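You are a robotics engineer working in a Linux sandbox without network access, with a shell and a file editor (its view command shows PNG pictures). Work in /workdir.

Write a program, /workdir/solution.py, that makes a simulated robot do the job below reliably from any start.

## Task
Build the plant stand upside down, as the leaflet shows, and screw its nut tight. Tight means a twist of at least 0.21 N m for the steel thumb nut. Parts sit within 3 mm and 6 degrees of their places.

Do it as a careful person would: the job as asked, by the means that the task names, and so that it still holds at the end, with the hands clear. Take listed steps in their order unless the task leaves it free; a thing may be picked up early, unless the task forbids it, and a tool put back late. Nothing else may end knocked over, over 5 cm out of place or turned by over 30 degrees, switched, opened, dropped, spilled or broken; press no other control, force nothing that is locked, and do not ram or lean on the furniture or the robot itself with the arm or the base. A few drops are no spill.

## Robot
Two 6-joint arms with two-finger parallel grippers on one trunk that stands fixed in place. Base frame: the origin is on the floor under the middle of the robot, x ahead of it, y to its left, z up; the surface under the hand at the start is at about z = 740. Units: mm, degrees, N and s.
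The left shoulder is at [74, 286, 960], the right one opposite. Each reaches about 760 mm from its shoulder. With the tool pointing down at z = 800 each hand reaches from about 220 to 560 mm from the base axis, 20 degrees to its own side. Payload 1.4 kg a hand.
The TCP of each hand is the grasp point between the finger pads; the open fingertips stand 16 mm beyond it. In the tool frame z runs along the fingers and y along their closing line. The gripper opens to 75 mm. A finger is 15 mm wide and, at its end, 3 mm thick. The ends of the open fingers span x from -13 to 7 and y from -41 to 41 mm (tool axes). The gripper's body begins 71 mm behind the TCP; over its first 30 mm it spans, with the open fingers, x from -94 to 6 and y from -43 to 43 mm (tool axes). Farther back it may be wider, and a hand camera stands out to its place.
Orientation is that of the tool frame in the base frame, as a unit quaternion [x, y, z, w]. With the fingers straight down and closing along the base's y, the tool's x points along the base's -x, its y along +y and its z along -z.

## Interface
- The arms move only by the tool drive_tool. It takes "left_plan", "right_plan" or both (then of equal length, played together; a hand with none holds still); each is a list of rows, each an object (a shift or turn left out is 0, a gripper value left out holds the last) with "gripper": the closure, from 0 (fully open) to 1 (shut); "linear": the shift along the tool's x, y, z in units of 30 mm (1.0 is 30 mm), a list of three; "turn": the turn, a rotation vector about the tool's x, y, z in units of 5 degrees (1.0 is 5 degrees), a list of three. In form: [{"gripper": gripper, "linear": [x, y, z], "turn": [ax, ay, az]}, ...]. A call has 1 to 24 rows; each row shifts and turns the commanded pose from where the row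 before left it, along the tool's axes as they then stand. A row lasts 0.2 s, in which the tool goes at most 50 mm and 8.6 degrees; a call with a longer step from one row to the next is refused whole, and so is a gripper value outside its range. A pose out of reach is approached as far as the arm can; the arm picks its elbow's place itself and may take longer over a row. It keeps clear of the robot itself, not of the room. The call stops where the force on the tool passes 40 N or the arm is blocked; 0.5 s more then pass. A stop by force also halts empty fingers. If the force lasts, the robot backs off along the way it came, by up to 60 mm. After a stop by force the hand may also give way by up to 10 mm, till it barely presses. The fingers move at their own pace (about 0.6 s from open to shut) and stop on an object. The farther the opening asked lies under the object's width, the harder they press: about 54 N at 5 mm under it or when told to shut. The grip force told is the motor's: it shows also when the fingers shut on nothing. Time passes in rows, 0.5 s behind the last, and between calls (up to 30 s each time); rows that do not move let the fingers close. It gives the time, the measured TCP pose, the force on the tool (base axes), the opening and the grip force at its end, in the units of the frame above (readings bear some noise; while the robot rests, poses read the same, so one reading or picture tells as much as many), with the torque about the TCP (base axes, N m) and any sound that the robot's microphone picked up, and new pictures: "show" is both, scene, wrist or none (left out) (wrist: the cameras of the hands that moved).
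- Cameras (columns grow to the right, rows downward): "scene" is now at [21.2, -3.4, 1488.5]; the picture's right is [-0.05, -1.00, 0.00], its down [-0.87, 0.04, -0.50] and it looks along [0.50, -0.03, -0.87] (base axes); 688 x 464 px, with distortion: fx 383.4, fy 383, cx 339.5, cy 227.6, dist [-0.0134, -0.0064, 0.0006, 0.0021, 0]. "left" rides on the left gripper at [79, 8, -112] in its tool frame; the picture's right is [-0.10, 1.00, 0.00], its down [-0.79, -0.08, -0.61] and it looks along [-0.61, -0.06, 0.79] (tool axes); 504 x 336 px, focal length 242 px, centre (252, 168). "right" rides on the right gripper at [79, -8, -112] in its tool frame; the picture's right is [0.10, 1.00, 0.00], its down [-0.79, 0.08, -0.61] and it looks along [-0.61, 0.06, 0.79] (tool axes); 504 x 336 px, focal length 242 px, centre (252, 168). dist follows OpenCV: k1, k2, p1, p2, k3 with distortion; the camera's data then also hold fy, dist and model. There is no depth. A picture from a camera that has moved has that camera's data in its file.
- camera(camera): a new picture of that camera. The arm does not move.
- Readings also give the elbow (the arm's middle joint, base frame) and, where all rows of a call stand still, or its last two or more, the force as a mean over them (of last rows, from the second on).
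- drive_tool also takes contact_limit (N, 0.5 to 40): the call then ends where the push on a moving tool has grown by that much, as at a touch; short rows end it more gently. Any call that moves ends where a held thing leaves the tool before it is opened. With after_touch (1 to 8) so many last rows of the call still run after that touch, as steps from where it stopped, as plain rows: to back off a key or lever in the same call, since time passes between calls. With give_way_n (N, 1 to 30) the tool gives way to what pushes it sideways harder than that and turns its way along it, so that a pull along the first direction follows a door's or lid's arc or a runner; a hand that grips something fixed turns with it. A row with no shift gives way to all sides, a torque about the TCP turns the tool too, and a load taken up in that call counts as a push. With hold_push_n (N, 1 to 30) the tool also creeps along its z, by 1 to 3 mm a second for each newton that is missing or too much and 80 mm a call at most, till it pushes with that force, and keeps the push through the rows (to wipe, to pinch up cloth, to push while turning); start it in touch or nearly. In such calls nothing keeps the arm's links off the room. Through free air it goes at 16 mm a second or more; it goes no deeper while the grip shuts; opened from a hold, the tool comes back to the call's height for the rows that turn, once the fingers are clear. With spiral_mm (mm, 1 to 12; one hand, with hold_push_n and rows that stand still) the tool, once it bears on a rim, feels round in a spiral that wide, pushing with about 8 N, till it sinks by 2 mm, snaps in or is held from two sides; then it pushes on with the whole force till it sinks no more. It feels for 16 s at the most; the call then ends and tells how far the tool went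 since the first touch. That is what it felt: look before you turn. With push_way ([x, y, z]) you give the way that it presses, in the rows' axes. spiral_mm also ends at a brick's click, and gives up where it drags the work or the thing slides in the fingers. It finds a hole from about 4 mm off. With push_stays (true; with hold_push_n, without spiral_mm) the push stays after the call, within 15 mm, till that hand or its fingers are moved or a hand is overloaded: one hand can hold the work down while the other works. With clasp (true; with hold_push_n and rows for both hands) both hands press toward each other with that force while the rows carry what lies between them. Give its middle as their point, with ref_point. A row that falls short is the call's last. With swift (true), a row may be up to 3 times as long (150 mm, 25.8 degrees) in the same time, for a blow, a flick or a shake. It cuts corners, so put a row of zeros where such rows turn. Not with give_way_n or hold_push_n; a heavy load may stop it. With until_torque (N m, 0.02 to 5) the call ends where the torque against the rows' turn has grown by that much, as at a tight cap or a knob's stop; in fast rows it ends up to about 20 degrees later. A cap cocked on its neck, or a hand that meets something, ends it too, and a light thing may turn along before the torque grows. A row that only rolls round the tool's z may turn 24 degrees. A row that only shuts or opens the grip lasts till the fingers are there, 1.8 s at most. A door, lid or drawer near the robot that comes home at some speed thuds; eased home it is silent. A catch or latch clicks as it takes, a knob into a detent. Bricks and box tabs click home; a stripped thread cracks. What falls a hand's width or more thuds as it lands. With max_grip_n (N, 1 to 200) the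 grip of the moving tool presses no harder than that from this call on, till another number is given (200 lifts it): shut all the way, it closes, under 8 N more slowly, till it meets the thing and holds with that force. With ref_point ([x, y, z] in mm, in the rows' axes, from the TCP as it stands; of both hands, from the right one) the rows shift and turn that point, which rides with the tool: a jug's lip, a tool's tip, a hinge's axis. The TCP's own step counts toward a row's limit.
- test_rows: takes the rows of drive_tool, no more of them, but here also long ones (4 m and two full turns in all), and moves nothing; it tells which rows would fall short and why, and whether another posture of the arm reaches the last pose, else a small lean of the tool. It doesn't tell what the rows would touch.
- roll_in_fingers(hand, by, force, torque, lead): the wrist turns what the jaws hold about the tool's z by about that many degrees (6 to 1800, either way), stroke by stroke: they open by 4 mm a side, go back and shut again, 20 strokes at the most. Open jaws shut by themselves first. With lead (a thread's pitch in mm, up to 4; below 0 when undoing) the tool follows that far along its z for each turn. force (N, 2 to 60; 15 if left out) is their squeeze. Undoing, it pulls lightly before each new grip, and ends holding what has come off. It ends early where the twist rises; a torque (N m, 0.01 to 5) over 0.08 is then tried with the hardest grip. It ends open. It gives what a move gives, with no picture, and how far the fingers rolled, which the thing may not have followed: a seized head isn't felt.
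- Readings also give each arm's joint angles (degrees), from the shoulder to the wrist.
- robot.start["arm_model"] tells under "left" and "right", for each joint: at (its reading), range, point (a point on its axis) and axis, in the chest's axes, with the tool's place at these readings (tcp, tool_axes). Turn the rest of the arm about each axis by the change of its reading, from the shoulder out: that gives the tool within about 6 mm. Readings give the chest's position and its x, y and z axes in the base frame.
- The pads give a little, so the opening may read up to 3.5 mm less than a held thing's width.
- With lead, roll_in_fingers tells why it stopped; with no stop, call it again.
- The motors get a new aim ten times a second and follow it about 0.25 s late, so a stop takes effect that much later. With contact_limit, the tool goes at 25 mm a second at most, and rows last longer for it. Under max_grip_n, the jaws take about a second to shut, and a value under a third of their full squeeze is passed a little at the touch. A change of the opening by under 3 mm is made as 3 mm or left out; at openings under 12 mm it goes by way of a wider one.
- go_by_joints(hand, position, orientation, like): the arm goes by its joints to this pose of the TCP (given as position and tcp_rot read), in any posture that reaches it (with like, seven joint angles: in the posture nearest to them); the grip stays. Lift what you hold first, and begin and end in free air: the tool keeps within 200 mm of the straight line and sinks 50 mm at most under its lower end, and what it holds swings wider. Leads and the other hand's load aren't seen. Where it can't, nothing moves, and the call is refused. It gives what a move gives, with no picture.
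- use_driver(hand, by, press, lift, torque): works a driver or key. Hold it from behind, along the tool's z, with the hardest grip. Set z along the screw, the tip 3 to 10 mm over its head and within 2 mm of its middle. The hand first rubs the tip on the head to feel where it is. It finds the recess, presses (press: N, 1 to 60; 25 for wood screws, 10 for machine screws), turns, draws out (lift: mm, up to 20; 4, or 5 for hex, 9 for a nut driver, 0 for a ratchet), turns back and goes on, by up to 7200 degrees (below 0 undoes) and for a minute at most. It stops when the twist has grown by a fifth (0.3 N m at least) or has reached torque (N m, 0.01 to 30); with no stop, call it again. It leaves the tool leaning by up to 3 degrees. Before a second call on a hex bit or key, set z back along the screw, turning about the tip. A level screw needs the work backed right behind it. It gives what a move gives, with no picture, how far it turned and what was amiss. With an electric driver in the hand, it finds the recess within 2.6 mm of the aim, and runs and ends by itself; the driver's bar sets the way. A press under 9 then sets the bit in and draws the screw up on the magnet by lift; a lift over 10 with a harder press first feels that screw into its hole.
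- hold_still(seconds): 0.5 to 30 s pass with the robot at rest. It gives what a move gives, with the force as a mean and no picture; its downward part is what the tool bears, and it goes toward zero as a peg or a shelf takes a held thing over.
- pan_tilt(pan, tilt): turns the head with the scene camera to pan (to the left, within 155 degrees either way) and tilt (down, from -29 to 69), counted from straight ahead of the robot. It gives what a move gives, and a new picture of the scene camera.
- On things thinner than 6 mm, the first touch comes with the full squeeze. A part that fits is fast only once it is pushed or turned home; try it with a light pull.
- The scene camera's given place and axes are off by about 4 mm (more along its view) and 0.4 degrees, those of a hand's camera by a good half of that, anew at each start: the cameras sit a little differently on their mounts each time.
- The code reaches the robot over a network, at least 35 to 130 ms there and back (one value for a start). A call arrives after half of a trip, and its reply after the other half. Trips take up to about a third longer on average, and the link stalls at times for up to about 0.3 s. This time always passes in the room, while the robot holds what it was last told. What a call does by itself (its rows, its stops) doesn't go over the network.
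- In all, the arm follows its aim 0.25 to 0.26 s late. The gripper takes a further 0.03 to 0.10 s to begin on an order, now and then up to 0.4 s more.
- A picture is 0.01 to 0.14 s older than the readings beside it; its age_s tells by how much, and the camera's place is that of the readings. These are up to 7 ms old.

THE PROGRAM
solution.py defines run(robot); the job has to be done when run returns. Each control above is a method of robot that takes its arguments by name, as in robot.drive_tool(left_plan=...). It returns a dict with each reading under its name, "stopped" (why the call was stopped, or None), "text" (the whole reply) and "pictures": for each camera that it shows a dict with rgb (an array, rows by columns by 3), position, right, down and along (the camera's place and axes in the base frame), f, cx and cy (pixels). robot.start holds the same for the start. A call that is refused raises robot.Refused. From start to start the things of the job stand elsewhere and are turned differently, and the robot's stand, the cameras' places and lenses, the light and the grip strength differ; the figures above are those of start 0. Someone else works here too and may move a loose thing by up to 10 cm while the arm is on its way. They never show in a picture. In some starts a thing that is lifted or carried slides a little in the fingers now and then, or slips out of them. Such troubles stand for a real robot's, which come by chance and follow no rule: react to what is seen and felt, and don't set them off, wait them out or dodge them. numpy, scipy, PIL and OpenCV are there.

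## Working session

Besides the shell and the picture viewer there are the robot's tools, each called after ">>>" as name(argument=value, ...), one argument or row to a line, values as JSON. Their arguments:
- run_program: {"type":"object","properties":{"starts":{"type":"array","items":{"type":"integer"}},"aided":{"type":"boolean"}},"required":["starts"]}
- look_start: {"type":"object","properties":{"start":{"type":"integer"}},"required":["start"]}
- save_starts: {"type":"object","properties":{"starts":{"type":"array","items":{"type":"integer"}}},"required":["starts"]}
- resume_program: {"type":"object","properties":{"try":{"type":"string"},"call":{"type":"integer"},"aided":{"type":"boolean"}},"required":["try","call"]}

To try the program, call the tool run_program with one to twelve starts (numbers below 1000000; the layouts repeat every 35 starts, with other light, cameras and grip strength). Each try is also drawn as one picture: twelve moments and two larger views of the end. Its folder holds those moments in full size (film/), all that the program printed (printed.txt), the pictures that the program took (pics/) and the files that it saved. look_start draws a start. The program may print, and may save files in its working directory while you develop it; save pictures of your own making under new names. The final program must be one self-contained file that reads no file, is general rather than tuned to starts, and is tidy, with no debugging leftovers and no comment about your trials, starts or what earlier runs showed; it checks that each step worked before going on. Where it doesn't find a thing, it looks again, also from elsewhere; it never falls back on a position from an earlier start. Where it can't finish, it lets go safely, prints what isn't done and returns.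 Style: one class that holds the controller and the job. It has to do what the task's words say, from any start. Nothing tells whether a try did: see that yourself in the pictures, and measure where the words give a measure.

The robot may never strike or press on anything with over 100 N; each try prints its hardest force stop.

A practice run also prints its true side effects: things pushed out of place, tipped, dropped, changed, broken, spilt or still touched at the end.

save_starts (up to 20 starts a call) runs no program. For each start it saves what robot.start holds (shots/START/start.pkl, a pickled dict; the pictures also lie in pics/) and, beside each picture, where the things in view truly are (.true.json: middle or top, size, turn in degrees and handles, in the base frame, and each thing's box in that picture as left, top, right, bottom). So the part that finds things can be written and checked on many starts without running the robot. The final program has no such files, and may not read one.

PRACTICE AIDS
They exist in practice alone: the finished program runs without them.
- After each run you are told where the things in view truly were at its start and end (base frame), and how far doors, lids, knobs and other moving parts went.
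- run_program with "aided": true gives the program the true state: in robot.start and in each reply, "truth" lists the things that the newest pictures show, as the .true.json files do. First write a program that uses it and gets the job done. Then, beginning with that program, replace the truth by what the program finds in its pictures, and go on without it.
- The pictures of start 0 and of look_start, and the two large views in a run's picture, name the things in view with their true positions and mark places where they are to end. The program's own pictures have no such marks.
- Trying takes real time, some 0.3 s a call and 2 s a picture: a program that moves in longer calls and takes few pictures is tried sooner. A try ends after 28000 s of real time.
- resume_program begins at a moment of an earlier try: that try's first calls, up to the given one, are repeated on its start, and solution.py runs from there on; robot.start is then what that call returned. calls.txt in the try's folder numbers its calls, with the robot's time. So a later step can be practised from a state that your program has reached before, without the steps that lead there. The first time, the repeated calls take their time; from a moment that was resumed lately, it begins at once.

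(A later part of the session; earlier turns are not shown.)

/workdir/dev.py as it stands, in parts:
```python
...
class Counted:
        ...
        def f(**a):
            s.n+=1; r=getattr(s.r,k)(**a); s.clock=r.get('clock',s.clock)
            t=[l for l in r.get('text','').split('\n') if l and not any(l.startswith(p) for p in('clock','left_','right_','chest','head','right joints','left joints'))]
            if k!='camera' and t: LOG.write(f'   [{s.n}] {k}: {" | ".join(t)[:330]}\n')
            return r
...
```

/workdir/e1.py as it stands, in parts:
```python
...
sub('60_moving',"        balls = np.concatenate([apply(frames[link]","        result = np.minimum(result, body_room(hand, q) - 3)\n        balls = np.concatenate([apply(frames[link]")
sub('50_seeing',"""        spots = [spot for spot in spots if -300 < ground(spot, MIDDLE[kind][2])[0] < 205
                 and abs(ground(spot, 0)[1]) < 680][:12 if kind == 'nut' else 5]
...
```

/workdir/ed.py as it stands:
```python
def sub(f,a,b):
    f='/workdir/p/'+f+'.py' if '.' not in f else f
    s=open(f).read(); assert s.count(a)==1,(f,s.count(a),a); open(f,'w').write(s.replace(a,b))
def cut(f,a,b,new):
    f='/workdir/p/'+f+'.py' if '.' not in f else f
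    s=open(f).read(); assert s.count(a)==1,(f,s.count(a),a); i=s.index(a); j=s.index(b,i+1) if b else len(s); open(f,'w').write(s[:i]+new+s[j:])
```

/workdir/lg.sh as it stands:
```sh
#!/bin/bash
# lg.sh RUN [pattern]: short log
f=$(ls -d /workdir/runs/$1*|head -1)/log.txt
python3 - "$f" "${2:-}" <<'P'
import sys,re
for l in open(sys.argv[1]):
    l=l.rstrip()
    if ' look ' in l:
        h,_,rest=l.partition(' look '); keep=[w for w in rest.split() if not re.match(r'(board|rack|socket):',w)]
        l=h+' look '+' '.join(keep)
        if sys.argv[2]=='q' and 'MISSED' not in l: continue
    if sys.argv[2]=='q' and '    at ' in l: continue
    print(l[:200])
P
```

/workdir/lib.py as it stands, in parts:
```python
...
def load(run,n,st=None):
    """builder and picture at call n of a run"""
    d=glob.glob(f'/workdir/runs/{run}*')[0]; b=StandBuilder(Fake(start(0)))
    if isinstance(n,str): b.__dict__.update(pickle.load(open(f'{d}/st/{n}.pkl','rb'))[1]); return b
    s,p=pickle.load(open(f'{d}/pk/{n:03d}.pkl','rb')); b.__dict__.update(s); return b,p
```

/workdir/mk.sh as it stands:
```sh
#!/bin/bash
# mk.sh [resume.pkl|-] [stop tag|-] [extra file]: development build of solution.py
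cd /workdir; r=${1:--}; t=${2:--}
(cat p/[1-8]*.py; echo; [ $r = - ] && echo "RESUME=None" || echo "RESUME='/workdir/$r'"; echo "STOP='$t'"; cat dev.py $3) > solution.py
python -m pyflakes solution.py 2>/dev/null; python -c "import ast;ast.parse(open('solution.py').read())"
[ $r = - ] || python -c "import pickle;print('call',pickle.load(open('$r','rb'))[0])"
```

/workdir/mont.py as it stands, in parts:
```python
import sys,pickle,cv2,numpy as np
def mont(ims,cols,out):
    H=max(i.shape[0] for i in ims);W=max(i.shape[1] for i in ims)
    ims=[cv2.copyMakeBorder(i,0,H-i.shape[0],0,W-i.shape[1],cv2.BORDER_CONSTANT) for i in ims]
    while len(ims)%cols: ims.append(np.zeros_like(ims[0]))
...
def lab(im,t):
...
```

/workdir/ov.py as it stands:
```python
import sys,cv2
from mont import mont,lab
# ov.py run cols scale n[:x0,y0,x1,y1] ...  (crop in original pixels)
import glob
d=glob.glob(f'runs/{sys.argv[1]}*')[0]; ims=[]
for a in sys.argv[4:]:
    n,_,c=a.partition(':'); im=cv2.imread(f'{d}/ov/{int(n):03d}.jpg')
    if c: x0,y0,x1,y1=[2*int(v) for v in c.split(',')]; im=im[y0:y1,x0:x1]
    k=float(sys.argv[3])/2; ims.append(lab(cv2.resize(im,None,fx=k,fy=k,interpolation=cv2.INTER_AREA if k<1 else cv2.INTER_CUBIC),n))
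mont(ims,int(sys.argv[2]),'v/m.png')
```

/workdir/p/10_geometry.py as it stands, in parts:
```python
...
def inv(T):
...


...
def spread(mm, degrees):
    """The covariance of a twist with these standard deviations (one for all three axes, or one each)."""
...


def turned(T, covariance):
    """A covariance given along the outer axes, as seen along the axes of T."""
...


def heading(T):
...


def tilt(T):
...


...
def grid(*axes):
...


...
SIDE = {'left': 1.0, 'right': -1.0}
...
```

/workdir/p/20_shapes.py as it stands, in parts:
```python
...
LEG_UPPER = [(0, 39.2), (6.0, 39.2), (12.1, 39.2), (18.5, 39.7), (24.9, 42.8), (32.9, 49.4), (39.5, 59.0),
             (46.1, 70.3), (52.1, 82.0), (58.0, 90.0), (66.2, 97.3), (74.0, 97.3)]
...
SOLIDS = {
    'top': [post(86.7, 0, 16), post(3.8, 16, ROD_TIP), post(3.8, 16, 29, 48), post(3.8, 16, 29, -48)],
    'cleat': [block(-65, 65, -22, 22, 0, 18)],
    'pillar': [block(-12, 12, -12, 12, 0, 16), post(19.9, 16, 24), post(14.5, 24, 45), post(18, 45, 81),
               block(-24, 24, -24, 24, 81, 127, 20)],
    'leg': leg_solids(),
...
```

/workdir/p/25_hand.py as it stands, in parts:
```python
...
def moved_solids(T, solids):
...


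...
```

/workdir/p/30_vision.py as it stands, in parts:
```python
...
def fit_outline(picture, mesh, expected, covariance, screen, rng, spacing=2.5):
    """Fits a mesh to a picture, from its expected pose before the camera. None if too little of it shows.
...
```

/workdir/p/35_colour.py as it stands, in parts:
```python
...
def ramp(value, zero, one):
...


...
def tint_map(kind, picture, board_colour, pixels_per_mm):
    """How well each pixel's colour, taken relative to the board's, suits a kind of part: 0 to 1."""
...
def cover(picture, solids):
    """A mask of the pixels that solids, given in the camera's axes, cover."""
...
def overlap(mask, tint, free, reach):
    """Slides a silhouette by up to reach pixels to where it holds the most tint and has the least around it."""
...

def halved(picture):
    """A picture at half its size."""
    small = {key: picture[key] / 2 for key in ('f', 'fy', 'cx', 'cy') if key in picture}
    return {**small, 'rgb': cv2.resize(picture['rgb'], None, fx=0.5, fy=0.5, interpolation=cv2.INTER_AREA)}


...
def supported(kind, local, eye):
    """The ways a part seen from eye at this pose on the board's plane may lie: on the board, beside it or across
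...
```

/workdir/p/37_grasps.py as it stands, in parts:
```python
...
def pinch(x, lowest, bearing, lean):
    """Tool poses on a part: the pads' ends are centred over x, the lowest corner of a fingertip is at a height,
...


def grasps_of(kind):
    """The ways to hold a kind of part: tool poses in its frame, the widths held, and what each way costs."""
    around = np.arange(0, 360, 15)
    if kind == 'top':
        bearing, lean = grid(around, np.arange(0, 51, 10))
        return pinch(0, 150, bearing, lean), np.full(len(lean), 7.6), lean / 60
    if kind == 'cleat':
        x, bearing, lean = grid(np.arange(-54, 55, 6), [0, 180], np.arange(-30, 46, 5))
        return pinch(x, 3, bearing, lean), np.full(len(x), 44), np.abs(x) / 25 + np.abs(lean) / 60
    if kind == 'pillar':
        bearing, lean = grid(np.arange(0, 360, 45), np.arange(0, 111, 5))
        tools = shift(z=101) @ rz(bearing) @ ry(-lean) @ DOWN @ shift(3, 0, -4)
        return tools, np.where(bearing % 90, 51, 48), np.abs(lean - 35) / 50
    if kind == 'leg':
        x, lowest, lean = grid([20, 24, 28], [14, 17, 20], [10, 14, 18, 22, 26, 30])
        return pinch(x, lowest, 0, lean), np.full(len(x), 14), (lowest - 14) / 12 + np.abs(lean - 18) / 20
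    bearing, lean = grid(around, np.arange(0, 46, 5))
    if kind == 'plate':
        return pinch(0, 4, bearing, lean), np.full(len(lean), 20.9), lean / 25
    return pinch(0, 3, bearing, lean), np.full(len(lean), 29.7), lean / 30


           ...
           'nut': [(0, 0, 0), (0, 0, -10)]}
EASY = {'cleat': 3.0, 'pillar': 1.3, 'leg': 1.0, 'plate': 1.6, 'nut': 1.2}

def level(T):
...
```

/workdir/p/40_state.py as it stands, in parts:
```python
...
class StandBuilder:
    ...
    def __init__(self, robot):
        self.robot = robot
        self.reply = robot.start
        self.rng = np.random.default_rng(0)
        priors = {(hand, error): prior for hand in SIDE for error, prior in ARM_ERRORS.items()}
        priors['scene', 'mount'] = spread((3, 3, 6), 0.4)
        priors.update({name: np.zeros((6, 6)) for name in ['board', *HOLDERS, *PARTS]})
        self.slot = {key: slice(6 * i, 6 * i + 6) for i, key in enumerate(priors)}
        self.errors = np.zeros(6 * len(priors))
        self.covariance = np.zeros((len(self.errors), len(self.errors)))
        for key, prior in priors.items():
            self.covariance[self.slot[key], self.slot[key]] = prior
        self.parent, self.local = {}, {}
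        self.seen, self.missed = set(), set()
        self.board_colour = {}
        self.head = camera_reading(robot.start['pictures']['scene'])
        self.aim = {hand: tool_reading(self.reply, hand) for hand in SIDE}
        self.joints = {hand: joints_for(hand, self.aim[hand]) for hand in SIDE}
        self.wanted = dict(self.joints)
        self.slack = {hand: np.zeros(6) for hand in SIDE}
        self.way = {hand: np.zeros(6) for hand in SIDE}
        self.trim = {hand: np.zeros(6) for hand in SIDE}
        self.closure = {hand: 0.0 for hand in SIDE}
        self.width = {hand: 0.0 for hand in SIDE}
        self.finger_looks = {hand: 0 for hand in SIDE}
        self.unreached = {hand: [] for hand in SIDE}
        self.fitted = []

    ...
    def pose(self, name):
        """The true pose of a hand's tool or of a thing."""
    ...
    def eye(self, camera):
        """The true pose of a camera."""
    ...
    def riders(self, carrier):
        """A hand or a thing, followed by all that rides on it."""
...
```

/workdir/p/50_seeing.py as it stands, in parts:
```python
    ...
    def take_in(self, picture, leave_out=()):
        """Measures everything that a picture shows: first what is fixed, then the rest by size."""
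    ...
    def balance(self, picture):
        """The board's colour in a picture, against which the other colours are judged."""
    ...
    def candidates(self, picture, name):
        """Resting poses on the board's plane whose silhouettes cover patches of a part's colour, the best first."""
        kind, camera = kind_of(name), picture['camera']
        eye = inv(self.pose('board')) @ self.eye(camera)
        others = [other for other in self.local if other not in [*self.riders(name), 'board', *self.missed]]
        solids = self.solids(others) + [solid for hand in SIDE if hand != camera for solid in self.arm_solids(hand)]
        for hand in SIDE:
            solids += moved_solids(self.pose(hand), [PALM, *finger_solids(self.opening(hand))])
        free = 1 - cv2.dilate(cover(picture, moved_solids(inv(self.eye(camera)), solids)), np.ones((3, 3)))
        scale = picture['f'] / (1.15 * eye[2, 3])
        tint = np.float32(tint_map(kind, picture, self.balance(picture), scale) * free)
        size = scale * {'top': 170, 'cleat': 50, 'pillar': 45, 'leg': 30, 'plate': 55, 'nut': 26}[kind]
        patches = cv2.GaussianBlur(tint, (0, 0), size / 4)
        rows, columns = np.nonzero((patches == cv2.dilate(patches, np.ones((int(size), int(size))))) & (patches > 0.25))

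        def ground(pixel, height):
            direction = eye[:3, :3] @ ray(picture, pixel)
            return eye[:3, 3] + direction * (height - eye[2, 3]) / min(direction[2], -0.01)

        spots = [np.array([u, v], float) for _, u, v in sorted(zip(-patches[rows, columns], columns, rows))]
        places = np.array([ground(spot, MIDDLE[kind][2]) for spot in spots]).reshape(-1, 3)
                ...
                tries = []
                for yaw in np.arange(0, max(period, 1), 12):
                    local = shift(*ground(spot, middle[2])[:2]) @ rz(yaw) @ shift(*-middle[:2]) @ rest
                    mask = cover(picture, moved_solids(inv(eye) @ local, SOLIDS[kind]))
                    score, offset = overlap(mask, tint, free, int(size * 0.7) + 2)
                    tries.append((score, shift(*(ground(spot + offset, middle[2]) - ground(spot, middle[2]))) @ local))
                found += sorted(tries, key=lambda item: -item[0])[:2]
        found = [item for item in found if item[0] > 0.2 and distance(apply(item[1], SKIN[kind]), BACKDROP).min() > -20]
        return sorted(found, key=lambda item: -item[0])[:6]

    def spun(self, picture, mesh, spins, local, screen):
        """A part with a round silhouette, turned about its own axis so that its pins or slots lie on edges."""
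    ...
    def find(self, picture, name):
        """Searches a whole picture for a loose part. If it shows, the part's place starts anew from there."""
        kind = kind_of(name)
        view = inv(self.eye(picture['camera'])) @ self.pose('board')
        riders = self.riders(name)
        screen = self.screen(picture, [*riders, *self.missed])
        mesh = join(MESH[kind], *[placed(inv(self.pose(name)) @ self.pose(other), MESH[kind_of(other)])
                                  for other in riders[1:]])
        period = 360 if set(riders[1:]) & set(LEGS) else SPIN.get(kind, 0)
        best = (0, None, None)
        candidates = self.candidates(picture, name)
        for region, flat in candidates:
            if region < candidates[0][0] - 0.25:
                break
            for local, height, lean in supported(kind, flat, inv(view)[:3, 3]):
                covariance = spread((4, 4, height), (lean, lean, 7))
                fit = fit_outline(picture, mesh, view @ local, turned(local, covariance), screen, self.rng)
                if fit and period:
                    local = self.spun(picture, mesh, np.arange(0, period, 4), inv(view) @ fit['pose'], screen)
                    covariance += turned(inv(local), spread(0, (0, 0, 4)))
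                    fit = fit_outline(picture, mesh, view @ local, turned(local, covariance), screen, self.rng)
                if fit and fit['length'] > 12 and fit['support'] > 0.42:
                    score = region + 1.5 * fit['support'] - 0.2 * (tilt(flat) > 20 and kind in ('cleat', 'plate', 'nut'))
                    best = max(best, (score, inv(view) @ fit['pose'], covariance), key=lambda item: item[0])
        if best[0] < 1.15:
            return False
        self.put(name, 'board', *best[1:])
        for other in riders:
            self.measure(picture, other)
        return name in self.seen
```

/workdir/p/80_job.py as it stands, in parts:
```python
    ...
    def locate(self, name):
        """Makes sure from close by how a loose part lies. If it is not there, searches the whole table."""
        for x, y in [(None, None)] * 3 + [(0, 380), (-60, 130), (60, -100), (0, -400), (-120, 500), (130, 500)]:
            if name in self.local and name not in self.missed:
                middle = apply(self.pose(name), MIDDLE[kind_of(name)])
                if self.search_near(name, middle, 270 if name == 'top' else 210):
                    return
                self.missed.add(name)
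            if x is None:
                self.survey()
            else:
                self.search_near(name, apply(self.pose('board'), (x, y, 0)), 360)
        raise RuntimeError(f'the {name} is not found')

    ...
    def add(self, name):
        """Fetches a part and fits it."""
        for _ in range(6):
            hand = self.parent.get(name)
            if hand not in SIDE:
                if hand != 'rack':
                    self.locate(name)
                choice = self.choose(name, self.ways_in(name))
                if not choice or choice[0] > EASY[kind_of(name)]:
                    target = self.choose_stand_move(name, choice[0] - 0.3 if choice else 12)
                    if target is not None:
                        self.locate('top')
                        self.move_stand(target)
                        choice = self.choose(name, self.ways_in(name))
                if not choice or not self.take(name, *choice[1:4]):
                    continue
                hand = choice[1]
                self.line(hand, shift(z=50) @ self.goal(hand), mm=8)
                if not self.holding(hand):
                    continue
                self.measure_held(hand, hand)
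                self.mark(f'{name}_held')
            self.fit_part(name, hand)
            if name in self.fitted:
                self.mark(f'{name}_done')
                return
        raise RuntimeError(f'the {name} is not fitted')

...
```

```bash
cd /workdir; ./lg.sh 021 | head -60; cat t6.txt
```

```text
[0 0s] find top True [ 531.8 -125.2  751.8] yaw 90 tilt 1 board:0.63/163/2 top:0.73/215/0
[2 4s] look scene leg1:0.51/63/0 WIDE-leg1:0.51/66/0 leg2:0.47/61/1 WIDE-leg2:0.48/64/0 leg3:0.42/59/0 WIDE-leg3:0.43/62/0 leg4:0.44/58/0 WIDE-leg4:0.45/58/0
[2 4s] find top True [ 533.  -126.4  751.9] yaw 90 tilt 0 top:0.73/215/0
[2 4s] find cleat True [366.7 -32.8 752.1] yaw 91 tilt 0 cleat:0.96/100/0
[2 4s] find pillar True [499.7 298.  740.1] yaw 14 tilt 0 pillar:0.80/127/0
[2 4s] find plate True [593.8  42.7 752. ] yaw 1 tilt 0 plate:0.91/53/0
[2 4s] find nut True [471.8 129.1 752. ] yaw 1 tilt 0 nut:0.90/24/0
[4 10s] look left doubt 1.3 top:0.62/192/3 pillar:0.67/46/1 plate:0.89/80/0 nut:0.84/41/1
[6 15s] look left doubt 0.9 top:0.70/238/9 cleat:0.87/101/1 leg1:0.64/47/1 leg2:0.68/28/1 leg3:0.58/23/0 leg4:0.74/19/0 plate:0.82/89/3 nut:0.76/53/1
[9 22s] look left doubt 0.8 top:0.68/125/6 cleat:0.95/48/0 pillar:0.87/55/1 plate:0.83/81/1 nut:0.62/42/0
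[12 29s] look right doubt 1.0 top:0.72/231/3 cleat:0.97/109/1 leg1:0.81/114/1 leg2:0.73/115/2 leg3:0.61/82/1 leg4:0.70/13/1
[14 34s] look right doubt 0.8 top:0.73/166/2 leg1:0.64/136/1 leg2:0.66/118/1 leg3:0.71/103/2 leg4:0.81/72/2
[16 39s] look right doubt 0.7 top:0.65/267/2 cleat:0.96/72/0 leg1:0.78/136/1 leg2:0.74/146/0 leg3:0.74/147/2 leg4:0.64/67/1 plate:0.78/34/0
[17 43s] MARK begun
[19 48s] look right doubt 0.6 top:0.68/242/4 nut:0.64/38/0
[19 48s] find cleat True [366.9 -34.6 752.5] yaw 91 tilt 0 cleat:0.98/276/0
[21 54s] look right doubt 0.7 cleat:0.97/32/0 pillar:0.82/40/0 leg1:0.41/35/2 plate:0.83/26/0 nut:0.73/37/0 MISSED leg1
[21 54s] find top False
[23 58s] look scene top:0.72/215/1 cleat:0.95/100/0 pillar:0.79/127/0 leg1:0.51/63/0 WIDE-leg1:0.52/66/0 leg2:0.48/61/0 WIDE-leg2:0.48/62/0 leg3:0.42/59/0 WIDE-leg3:0.42/62/0 leg4:0.45/57/0 WIDE-leg4:
[25 62s] look right doubt 0.5 leg1:0.64/155/1 leg2:0.59/68/2 plate:0.91/87/3
[25 62s] find top False
[27 67s] look scene top:0.72/214/0 cleat:0.96/100/0 pillar:0.80/127/0 leg1:0.51/63/0 WIDE-leg1:0.51/63/0 leg2:0.48/61/0 WIDE-leg2:0.48/64/0 leg3:0.41/59/0 WIDE-leg3:0.42/62/0 leg4:0.44/57/0 WIDE-leg4:
[29 71s] look right doubt 0.5 leg1:0.62/126/3 plate:0.86/83/1 nut:0.72/25/0 MISSED leg3
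[29 71s] find top False
[31 75s] look scene top:0.72/214/0 cleat:0.96/100/0 pillar:0.79/127/0 leg1:0.51/63/0 WIDE-leg1:0.51/63/0 leg2:0.48/61/0 WIDE-leg2:0.48/64/0 leg3:0.42/59/0 WIDE-leg3:0.42/59/0 leg4:0.45/57/0 WIDE-leg4:
[33 80s] look right doubt 0.5 leg1:0.63/130/1 plate:0.88/83/1 nut:0.68/25/0 MISSED leg3
[33 80s] find top False
[36 86s] look left doubt 0.7 pillar:0.76/240/2 plate:0.85/69/0 nut:0.74/43/0 MISSED top,leg3
[36 86s] find top False
[39 93s] look right doubt 0.5 cleat:0.97/189/0 pillar:0.91/168/1 leg1:0.68/97/1 plate:0.91/75/0 nut:0.66/37/0 MISSED top,leg3
[39 93s] find top True [ 533.2 -128.8  752. ] yaw 91 tilt 0 top:0.65/226/2
[41 95s] look right doubt 0.5 leg1:0.62/156/0 leg2:0.61/53/1 plate:0.90/88/1 MISSED leg3
[41 95s] find top False
[43 97s] look right doubt 0.5 leg1:0.68/125/3 leg2:0.66/107/2 leg3:0.65/113/1 leg4:0.68/101/0 plate:0.89/79/1 MISSED top
[43 97s] find top False
[45 100s] look right doubt 0.6 leg1:0.89/19/0 leg2:0.80/104/2 leg3:0.62/143/2 leg4:0.61/132/1 MISSED top
[45 100s] find top False
[48 105s] look left doubt 0.8 pillar:0.74/53/0 plate:0.82/59/0 nut:0.73/34/0 MISSED top
[48 105s] find top False
[50 107s] look left doubt 0.6 pillar:0.88/229/3 plate:0.85/39/2 MISSED top
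[50 107s] find top False
Traceback (most recent call last):
  File "solution.py", line 1950, in run
    try: MAIN(b)
         ~~~~^^^
  File "solution.py", line 1954, in MAIN
    def MAIN(b): b.build()
                 ~~~~~~~^^
  File "solution.py", line 1879, in build
    self.add(name)
    ~~~~~~~~^^^^^^
  File "solution.py", line 1853, in add
    self.locate('top')
    ~~~~~~~~~~~^^^^^^^
  File "solution.py", line 1650, in locate
    raise RuntimeError(f'the {name} is not found')
RuntimeError: the top is not found
[50 107s] END []
 0 cleat:3.8r,10,x-32 pillar:0.2r,45 L1:0.9r,30 [365,-20,0]L2:0.5r,22 [365,-20,-60]L3:0.6r,18 [365,-20,-90]L4:0.5r,18 plate:1.0l,20 nut:0.6l,15  5s
 1 [488,-153,-30]cleat:2.1r,45,x37 pillar:0.7l,65 L1:0.7r,26 L2:0.7r,26 [406,-64,-45]L3:0.7r,18 [406,-64,-90]L4:0.5r,18 plate:1.6l,35 nut:1.0l,30  4s
 2 [388,19,30]cleat:1.4l,30,x5 pillar:0.0l,35 L1:0.7r,26 L2:1.1r,30 [388,19,60]L3:1.8r,22 [388,19,105]L4:1.7r,18 plate:0.8l,15 nut:0.5l,15  3s
 3 [308,-13,-45]cleat:1.4l,30,x5 pillar:0.0l,35 L1:0.5r,22 L2:0.5r,22 L3:0.9r,18 [308,-13,75]L4:0.4r,18 plate:1.2l,30 nut:0.3l,0  3s
 4 [315,70,-30]cleat:2.3l,5,x-13 pillar:0.3l,50 L1:0.6r,26 [315,70,45]L2:0.7r,26 [315,70,75]L3:1.4r,18 [315,70,105]L4:1.3r,18 plate:0.1l,0 nut:0.0l,0  3s
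 5 cleat:2.9l,45,x-37 pillar:0.2l,45 [395,60,-30]L1:1.2r,30 [395,60,75]L2:1.2r,30 L3:NONE L4:NONE plate:1.2l,25 nut:0.6l,15  2s
 6 cleat:2.3l,30,x-41 pillar:0.2l,45 [318,41,0]L1:0.5r,26 L2:0.5r,26 [318,41,-60]L3:0.8r,18 [318,41,-90]L4:0.6r,18 plate:0.1l,0 nut:0.0l,0  2s
 7 [410,-57,-75]cleat:1.9l,30,x-5 pillar:0.2l,45 L1:0.5r,26 L2:0.5r,22 [410,-57,45]L3:0.8r,18 [410,-57,90]L4:0.6r,18 plate:1.2l,30 nut:1.0l,30  4s
 8 cleat:2.2l,45,x-37 pillar:0.4l,55 [365,-10,0]L1:0.5r,22 L2:0.5r,22 [365,-10,60]L3:0.7r,18 [365,-10,90]L4:0.6r,18 plate:0.8l,20 nut:0.7l,20  2s
 9 [400,30,-15]cleat:2.8l,5,x-13 pillar:0.0l,35 L1:0.9r,30 L2:1.2r,30 [400,30,-105]L3:3.2r,22 [400,30,-90]L4:3.2r,22 plate:1.4l,30 nut:0.6l,15  3s
10 [496,-29,-30]cleat:2.4r,40,x48 pillar:0.3l,50 [397,-6,0]L1:0.6r,26 L2:0.8r,26 [397,-6,-60]L3:1.3r,18 [397,-6,-90]L4:1.1r,18 plate:1.3l,30 nut:0.7l,20  3s
11 cleat:2.5l,45,x37 pillar:0.7l,65 L1:0.9r,30 [367,-46,0]L2:0.5r,22 [367,-46,45]L3:0.6r,18 [367,-46,90]L4:0.4r,18 plate:0.9l,20 nut:0.8l,20  2s
12 [395,20,-15]cleat:2.4l,20,x9 pillar:NONE L1:0.8r,30 L2:1.0r,30 [395,20,-75]L3:2.0r,22 [395,20,-90]L4:2.0r,22 plate:1.5l,35 nut:0.6l,15  3s
13 [418,-24,-15]cleat:1.7l,30,x-5 pillar:0.1l,40 L1:0.7r,26 L2:0.7r,26 [418,-24,-75]L3:1.5r,18 [418,-24,-90]L4:1.5r,18 plate:1.4l,30 nut:0.9l,25  3s
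14 cleat:2.1l,45,x37 pillar:1.4l,85 L1:0.5r,22 L2:0.5r,22 L3:0.6r,18 [343,-124,-60]L4:0.4r,18 plate:0.1r,0 nut:1.1l,30  2s
15 cleat:2.0l,30,x-41 pillar:0.0l,35 L1:1.0l,30 [317,79,0]L2:0.8r,26 [287,39,-45]L3:0.6r,18 [287,39,-90]L4:0.5r,18 plate:0.0l,0 nut:0.0l,0  2s
16 [346,9,-45]cleat:1.4l,30,x5 pillar:0.0l,35 L1:0.5r,22 L2:0.5r,22 [346,9,-45]L3:0.7r,18 [346,9,-90]L4:0.6r,18 plate:1.0r,25 nut:0.4l,10  3s
17 cleat:2.6l,45,x37 pillar:0.3l,50 [396,23,15]L1:0.8r,30 L2:1.1r,30 [396,23,75]L3:2.1r,22 [396,23,90]L4:2.1r,22 plate:1.0l,25 nut:0.6l,15  2s
18 cleat:2.6l,30,x5 pillar:0.1l,40 [358,33,0]L1:0.6r,26 L2:0.6r,26 [358,33,-75]L3:1.3r,18 [358,33,-105]L4:1.1r,18 plate:1.1l,25 nut:0.3l,10  2s
19 cleat:2.9l,30,x-41 pillar:1.0l,85 [396,10,15]L1:0.7r,26 L2:0.9r,26 [396,10,75]L3:1.8r,22 [396,10,90]L4:1.7r,18 plate:0.8l,20 nut:0.6l,15  2s
20 cleat:2.7l,35,x-60 pillar:2.9r,65 L1:0.7r,26 L2:0.8r,26 [348,-8,-60]L3:0.6r,18 [348,-8,-90]L4:0.5r,18 plate:0.8l,20 nut:0.5l,10  3s
21 cleat:1.5l,30,x5 pillar:0.0l,35 L1:0.5r,22 L2:0.5r,22 L3:0.6r,18 [305,-43,-90]L4:0.4r,18 plate:0.6l,15 nut:0.5l,10  2s
22 cleat:3.0l,45,x-37 pillar:0.3l,50 [395,20,15]L1:0.8r,30 L2:1.0r,30 [395,20,75]L3:2.0r,22 [395,20,90]L4:2.0r,22 plate:1.3l,30 nut:0.6l,15  2s
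23 cleat:3.0r,30,x5 pillar:0.5l,60 [410,-63,0]L1:0.5r,22 L2:0.5r,22 [410,-63,60]L3:0.7r,18 [410,-63,90]L4:0.6r,18 plate:1.7l,40 nut:1.0l,30  3s
24 cleat:2.7l,30,x-41 pillar:0.0l,35 [315,30,0]L1:0.5r,22 L2:0.5r,22 [315,30,-60]L3:0.7r,18 [315,30,-90]L4:0.5r,18 plate:0.1l,0 nut:0.1l,0  2s
25 cleat:3.0l,45,x37 pillar:0.4l,50 [397,3,0]L1:0.7r,26 L2:0.7r,26 [397,3,90]L3:1.5r,18 [397,3,90]L4:1.5r,18 plate:1.3l,30 nut:0.7l,20  2s
26 [352,45,30]cleat:1.6l,30,x5 pillar:0.0l,35 L1:0.7r,26 L2:0.8r,26 [352,45,75]L3:1.5r,18 [352,45,90]L4:1.4r,18 plate:1.1l,25 nut:0.9l,25  2s
27 cleat:2.1l,45,x-37 pillar:0.6l,65 L1:0.5r,22 L2:0.5r,22 [303,-47,30]L3:0.6r,18 [303,-47,-75]L4:0.4r,18 plate:0.9r,20 nut:0.5l,15  2s
28 [346,7,30]cleat:4.0l,5,x49 pillar:0.0l,35 L1:0.5r,22 L2:0.5r,22 [346,7,60]L3:0.7r,18 [346,7,90]L4:0.5r,18 plate:1.1l,25 nut:0.4l,10  4s
29 cleat:2.1l,45,x37 pillar:0.6l,65 L1:1.1l,30 L2:1.4r,30 [335,84,-15]L3:3.0r,22 [335,84,-90]L4:3.0r,22 plate:0.6l,0 nut:0.0l,0  2s
30 cleat:2.5r,25,x-16 pillar:0.0r,35 L1:0.5r,26 L2:0.6r,26 [314,-60,30]L3:0.6r,18 [314,-60,-75]L4:0.4r,18 plate:0.7l,15 nut:0.6l,15  2s
31 [365,-10,-30]cleat:1.4l,30,x-5 pillar:0.0l,35 L1:0.5r,22 L2:0.5r,22 [365,-10,-30]L3:0.7r,18 [365,-10,-90]L4:0.6r,18 plate:1.0l,20 nut:0.6l,15  3s
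32 cleat:2.4r,5,x13 pillar:0.0r,35 L1:2.0r,14 L2:0.6r,18 L3:0.6r,18 [355,-126,0]L4:0.5r,18 plate:0.0r,0 nut:0.2r,0  3s
33 [395,0,-15]cleat:1.6l,30,x-5 pillar:0.0l,35 L1:0.6r,26 L2:0.7r,26 [395,0,-75]L3:1.4r,18 [395,0,-90]L4:1.3r,18 plate:1.3l,30 nut:0.7l,20  2s
34 [395,20,-15]cleat:1.4l,30,x-5 pillar:0.0l,35 L1:0.8r,30 L2:1.0r,30 [395,20,-75]L3:2.0r,22 [395,20,-90]L4:2.0r,22 plate:1.5l,35 nut:0.6l,15  3s
```

```bash
cd /workdir; export OMP_NUM_THREADS=1 OPENBLAS_NUM_THREADS=1; python ov.py 021 2 0.65 21 25 29 39
```

```text
(no output)
```

View /workdir/v/m.png

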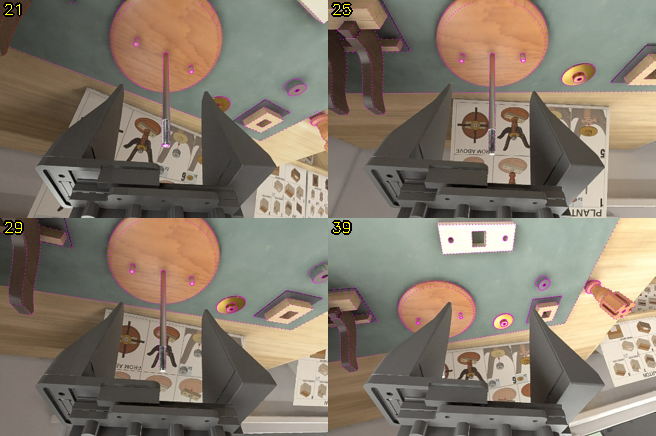

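```bash
cd /workdir; export OMP_NUM_THREADS=1 OPENBLAS_NUM_THREADS=1; cat > e2.py <<'E'
from ed import *
sub('35_colour','''def halved(picture):''','''def padded(picture, border):
    """A picture with a black border."""
    return {**picture, 'rgb': np.pad(picture['rgb'], ((border, border), (border, border), (0, 0))),
            'cx': picture['cx'] + border, 'cy': picture['cy'] + border}


def halved(picture):''')
sub('50_seeing',"""        tint = np.float32(tint_map(kind, picture, self.balance(picture), scale) * free)
""","""        tint = np.float32(tint_map(kind, picture, self.balance(picture), scale) * free)
        picture, tint, free = padded(picture, 80), np.pad(tint, 80), np.pad(free, 80)
""")
sub('50_seeing',"""        return sorted(found, key=lambda item: -item[0])[:6]
""","""        found = [(score, way) for score, flat in sorted(found, key=lambda item: -item[0])[:6]
                 for way in supported(kind, flat, eye[:3, 3])]
        if self.parent.get(name) == 'board':
            mask = cover(picture, moved_solids(inv(eye) @ self.local[name], SOLIDS[kind]))
            found.append((overlap(mask, tint, free, 6)[0], (self.local[name], 2, 1.5)))
        return [item for item in found if item[0] > max(0.2, max(score for score, _ in found) - 0.25)]
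""")
sub('50_seeing','''        """Resting poses on the board's plane whose silhouettes cover patches of a part's colour, the best first."""''',
'''        """Resting poses on the board whose silhouettes cover patches of a part's colour, with how well they do."""''')
cut('50_seeing',"        candidates = self.candidates(picture, name)","        if best[0] < 1.15",'''        for region, (local, height, lean) in self.candidates(picture, name):
            covariance = turned(inv(level(local)), spread((7 if kind == 'cleat' else 4, 4, height), (lean, lean, 7)))
            fit = fit_outline(picture, mesh, view @ local, turned(local, covariance), screen, self.rng)
            if fit and period:
                local = self.spun(picture, mesh, np.arange(0, period, 4), inv(view) @ fit['pose'], screen)
                covariance += turned(inv(local), spread(0, (0, 0, 4)))
                fit = fit_outline(picture, mesh, view @ local, turned(local, covariance), screen, self.rng)
            if fit and fit['length'] > 12 and fit['support'] > 0.42:
                score = region + 1.5 * fit['support'] - 0.3 * (tilt(local) > 50 and kind in ('cleat', 'plate', 'nut'))
                best = max(best, (score, inv(view) @ fit['pose'], covariance), key=lambda item: item[0])
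''')
sub('37_grasps',"""        x, lowest, lean = grid([20, 24, 28], [14, 17, 20], [10, 14, 18, 22, 26, 30])
        return pinch(x, lowest, 0, lean), np.full(len(x), 14), (lowest - 14) / 12 + np.abs(lean - 18) / 20
""","""        x, depth, lean = grid([20, 24, 28, 33, 38], [27, 24, 21], [10, 14, 18, 22, 26, 30])
        lowest = np.interp(x, *np.transpose(LEG_UPPER)) - depth
        return pinch(x, lowest, 0, lean), np.full(len(x), 14), (27 - depth) / 15 + (x - 20) / 25 + np.abs(lean - 18) / 20
""")
sub('37_grasps',"'leg': 1.0,","'leg': 1.5,")
sub('80_job',"choice[0] - 0.3 if choice","choice[0] - 0.4 if choice")
sub('80_job',"270 if name == 'top' else 210","300 if name == 'top' else 210")
E
python e2.py; cat > t7.py <<'E'
from lib import *
for a in sys.argv[1:]:
    run,n,name=a.split(':'); b,p=load(run,int(n)); b.__dict__.setdefault('unreached',{h:[] for h in SIDE}); b.take_in(p,b.riders(name)); t=time.time()
    c=b.candidates(p,name); ok=b.find(p,name); f=b.fit(p,name)
    print(a,ok,b.pose(name)[:3,3],f"yaw {heading(b.pose(name)):.0f} tilt {tilt(b.pose(name)):.0f}",f and round(f['support'],2),[round(float(s),2) for s,_ in c],f'{time.time()-t:.1f}s')
E
python t7.py 021:21:top 021:25:top 021:29:top 021:19:cleat; grep -n find runs/018*/log.txt | cut -c1-150; sed -i 's/c\[0\]-.3/c[0]-.4/' t6.py; python t6.py 5 9 12 29
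```

```text
021:21:top True [ 532.28 -127.83  752.49] yaw 91 tilt 0 0.72 [0.86, 0.9] 0.8s
021:25:top True [ 531.72 -128.53  752.7 ] yaw 91 tilt 1 0.73 [0.78, 0.86] 0.8s
021:29:top True [ 532.03 -128.41  752.06] yaw 91 tilt 1 0.72 [0.82, 0.89] 0.8s
021:19:cleat True [366.8  -34.61 752.76] yaw 91 tilt 0 0.98 [0.68, 0.63, 0.62, 0.61, 0.6, 0.59, 0.81] 2.2s
1:[0 0s] find top True [528.6  40.2 752. ] yaw 91 tilt 0 board:0.65/129/1 top:0.74/199/0
3:[3 7s] find top True [529.5  39.5 752. ] yaw 91 tilt 0 top:0.75/198/0
4:[3 7s] find cleat True [368.3 210.1 752. ] yaw 18 tilt 0 cleat:0.95/88/0
5:[3 7s] find pillar True [603.8 346.5 760.3] yaw 96 tilt 53 pillar:0.59/94/2
6:[3 7s] find plate True [617.1 178.2 751.9] yaw 1 tilt 0 plate:0.92/45/0
7:[3 7s] find nut True [391.1 271.4 767.3] yaw -86 tilt 93 nut:0.72/20/0
16:[19 41s] find cleat True [369.4 210.2 752.3] yaw 17 tilt 1 cleat:0.93/259/5
24:[24 77s] find cleat True [349.9 204.2 752.2] yaw 17 tilt 0 cleat:0.66/206/1
32:[28 112s] find cleat True [369.6 210.4 752. ] yaw 17 tilt 0 cleat:0.97/295/0
40:[32 148s] find cleat True [349.7 204.3 752.1] yaw 17 tilt 0 cleat:0.65/208/0
48:[36 182s] find cleat True [369.5 210.5 752.1] yaw 18 tilt 1 cleat:0.93/254/1
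56:[42 218s] find cleat True [369.6 210.8 751.9] yaw 17 tilt 0 cleat:0.96/280/0
 5 cleat:2.9l,45,x-37 pillar:0.2l,45 [395,60,-30]L1:1.6r,30 [395,60,75]L2:1.6r,30 [395,60,90]L3:5.0r,30 [395,60,90]L4:5.0r,30 plate:1.2l,25 nut:0.6l,15  3s
 9 [400,30,-15]cleat:2.8l,5,x-13 pillar:0.0l,35 L1:1.3r,30 L2:1.6r,30 [400,30,-105]L3:3.0r,26 [400,30,-105]L4:2.9r,26 plate:1.4l,30 nut:0.6l,15  3s
12 [395,20,-15]cleat:2.4l,20,x9 pillar:NONE L1:1.1r,26 L2:1.3r,26 [395,20,-75]L3:1.9r,22 [395,20,-90]L4:1.9r,22 plate:1.5l,35 nut:0.6l,15  3s
29 cleat:2.1l,45,x37 pillar:0.6l,65 L1:1.4l,30 L2:1.9r,30 [335,84,-30]L3:2.7r,26 [335,84,-90]L4:2.7r,26 plate:0.6l,0 nut:0.0l,0  2s
```

```bash
cd /workdir; export OMP_NUM_THREADS=1 OPENBLAS_NUM_THREADS=1; python -c "
from ed import *
sub('37_grasps','(x - 20) / 25','ramp(x, 28, 48)')"; python t7.py 018:24:cleat 018:32:cleat 018:3:pillar 018:3:nut; ./mk.sh - -
```

```text
018:24:cleat True [369.6  210.64 751.88] yaw 18 tilt 0 0.93 [0.66, 0.64, 0.64, 0.63, 0.54, 0.54, 0.77] 1.9s
018:32:cleat True [369.68 210.73 751.84] yaw 17 tilt 0 0.94 [0.7, 0.68, 0.62, 0.59, 0.56, 0.54, 0.77] 2.0s
018:3:pillar True [623.   359.12 769.84] yaw 47 tilt 89 0.78 [0.79, 0.69] 1.2s
018:3:nut True [392.65 272.38 765.28] yaw -87 tilt 93 0.7 [0.69, 0.69, 0.67, 0.66, 0.66, 0.65] 0.8s
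```

>>> run_program(
  starts=[36],
)

```text
start 36: the program ran to its end; ended at 438 s after 258 calls; force stops 0; side effects: stand leg2 is still touched; stand leg3 is still touched; picture: runs/022_start36/film.png
truly, at the start (base frame, mm): round stand top middle [527.0, -132.0, 839.0], turned -89.0 degrees; maple cleat middle [362.0, -39.0, 761.0], turned -89.0 degrees; turned pillar middle [495.0, 291.0, 803.0], turned 13.0 degrees; curved walnut leg middle [514.0, -303.0, 810.0], turned 1.0 degrees; curved walnut leg middle [514.0, -359.0, 810.0], turned 1.0 degrees; curved walnut leg middle [515.0, -415.0, 810.0], turned 1.0 degrees; curved walnut leg middle [516.0, -471.0, 810.0], turned 1.0 degrees; brass leg plate middle [588.0, 36.0, 758.0], turned -110.0 degrees; steel thumb nut middle [467.0, 123.0, 760.0], turned -59.0 degrees; leg holder middle [490.0, -387.0, 768.0], turned -89.0 degrees; pillar holder middle [563.0, 158.0, 763.0], turned -89.0 degrees
truly, at the end (base frame, mm): round stand top middle [389.0, -89.0, 846.0], turned -162.0 degrees; maple cleat middle [386.0, -83.0, 785.0], turned -162.0 degrees; turned pillar middle [390.0, -89.0, 842.0], turned -71.0 degrees; curved walnut leg middle [454.0, -74.0, 911.0], turned 20.0 degrees; curved walnut leg middle [415.0, -156.0, 904.0], turned -71.0 degrees; curved walnut leg middle [380.0, -42.0, 969.0], turned 108.0 degrees; curved walnut leg middle [516.0, -471.0, 810.0], turned 1.0 degrees; brass leg plate middle [588.0, 36.0, 758.0], turned -110.0 degrees; steel thumb nut middle [467.0, 123.0, 760.0], turned -59.0 degrees; plant stand board middle [487.0, -133.0, 746.0], turned -89.0 degrees; pillar holder middle [563.0, 158.0, 763.0], turned -89.0 degrees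; leg holder middle [490.0, -387.0, 768.0], turned -89.0 degrees; plant stand leaflet middle [798.0, -30.0, 873.0], turned -95.0 degrees
nt call last):
  File "solution.py", line 1959, in run
    try: MAIN(b)
         ~~~~^^^
  File "solution.py", line 1963, in MAIN
    def MAIN(b): b.build()
                 ~~~~~~~^^
  File "solution.py", line 1888, in build
    self.add(name)
    ~~~~~~~~^^^^^^
  File "solution.py", line 1873, in add
    self.fit_part(name, hand)
    ~~~~~~~~~~~~~^^^^^^^^^^^^
  File "solution.py", line 1840, in fit_part
    raise RuntimeError(f'the {name} does not go in')
RuntimeError: the leg3 does not go in

fitted ['cleat', 'pillar', 'leg1', 'leg2'] real 650s cpu 36s
```

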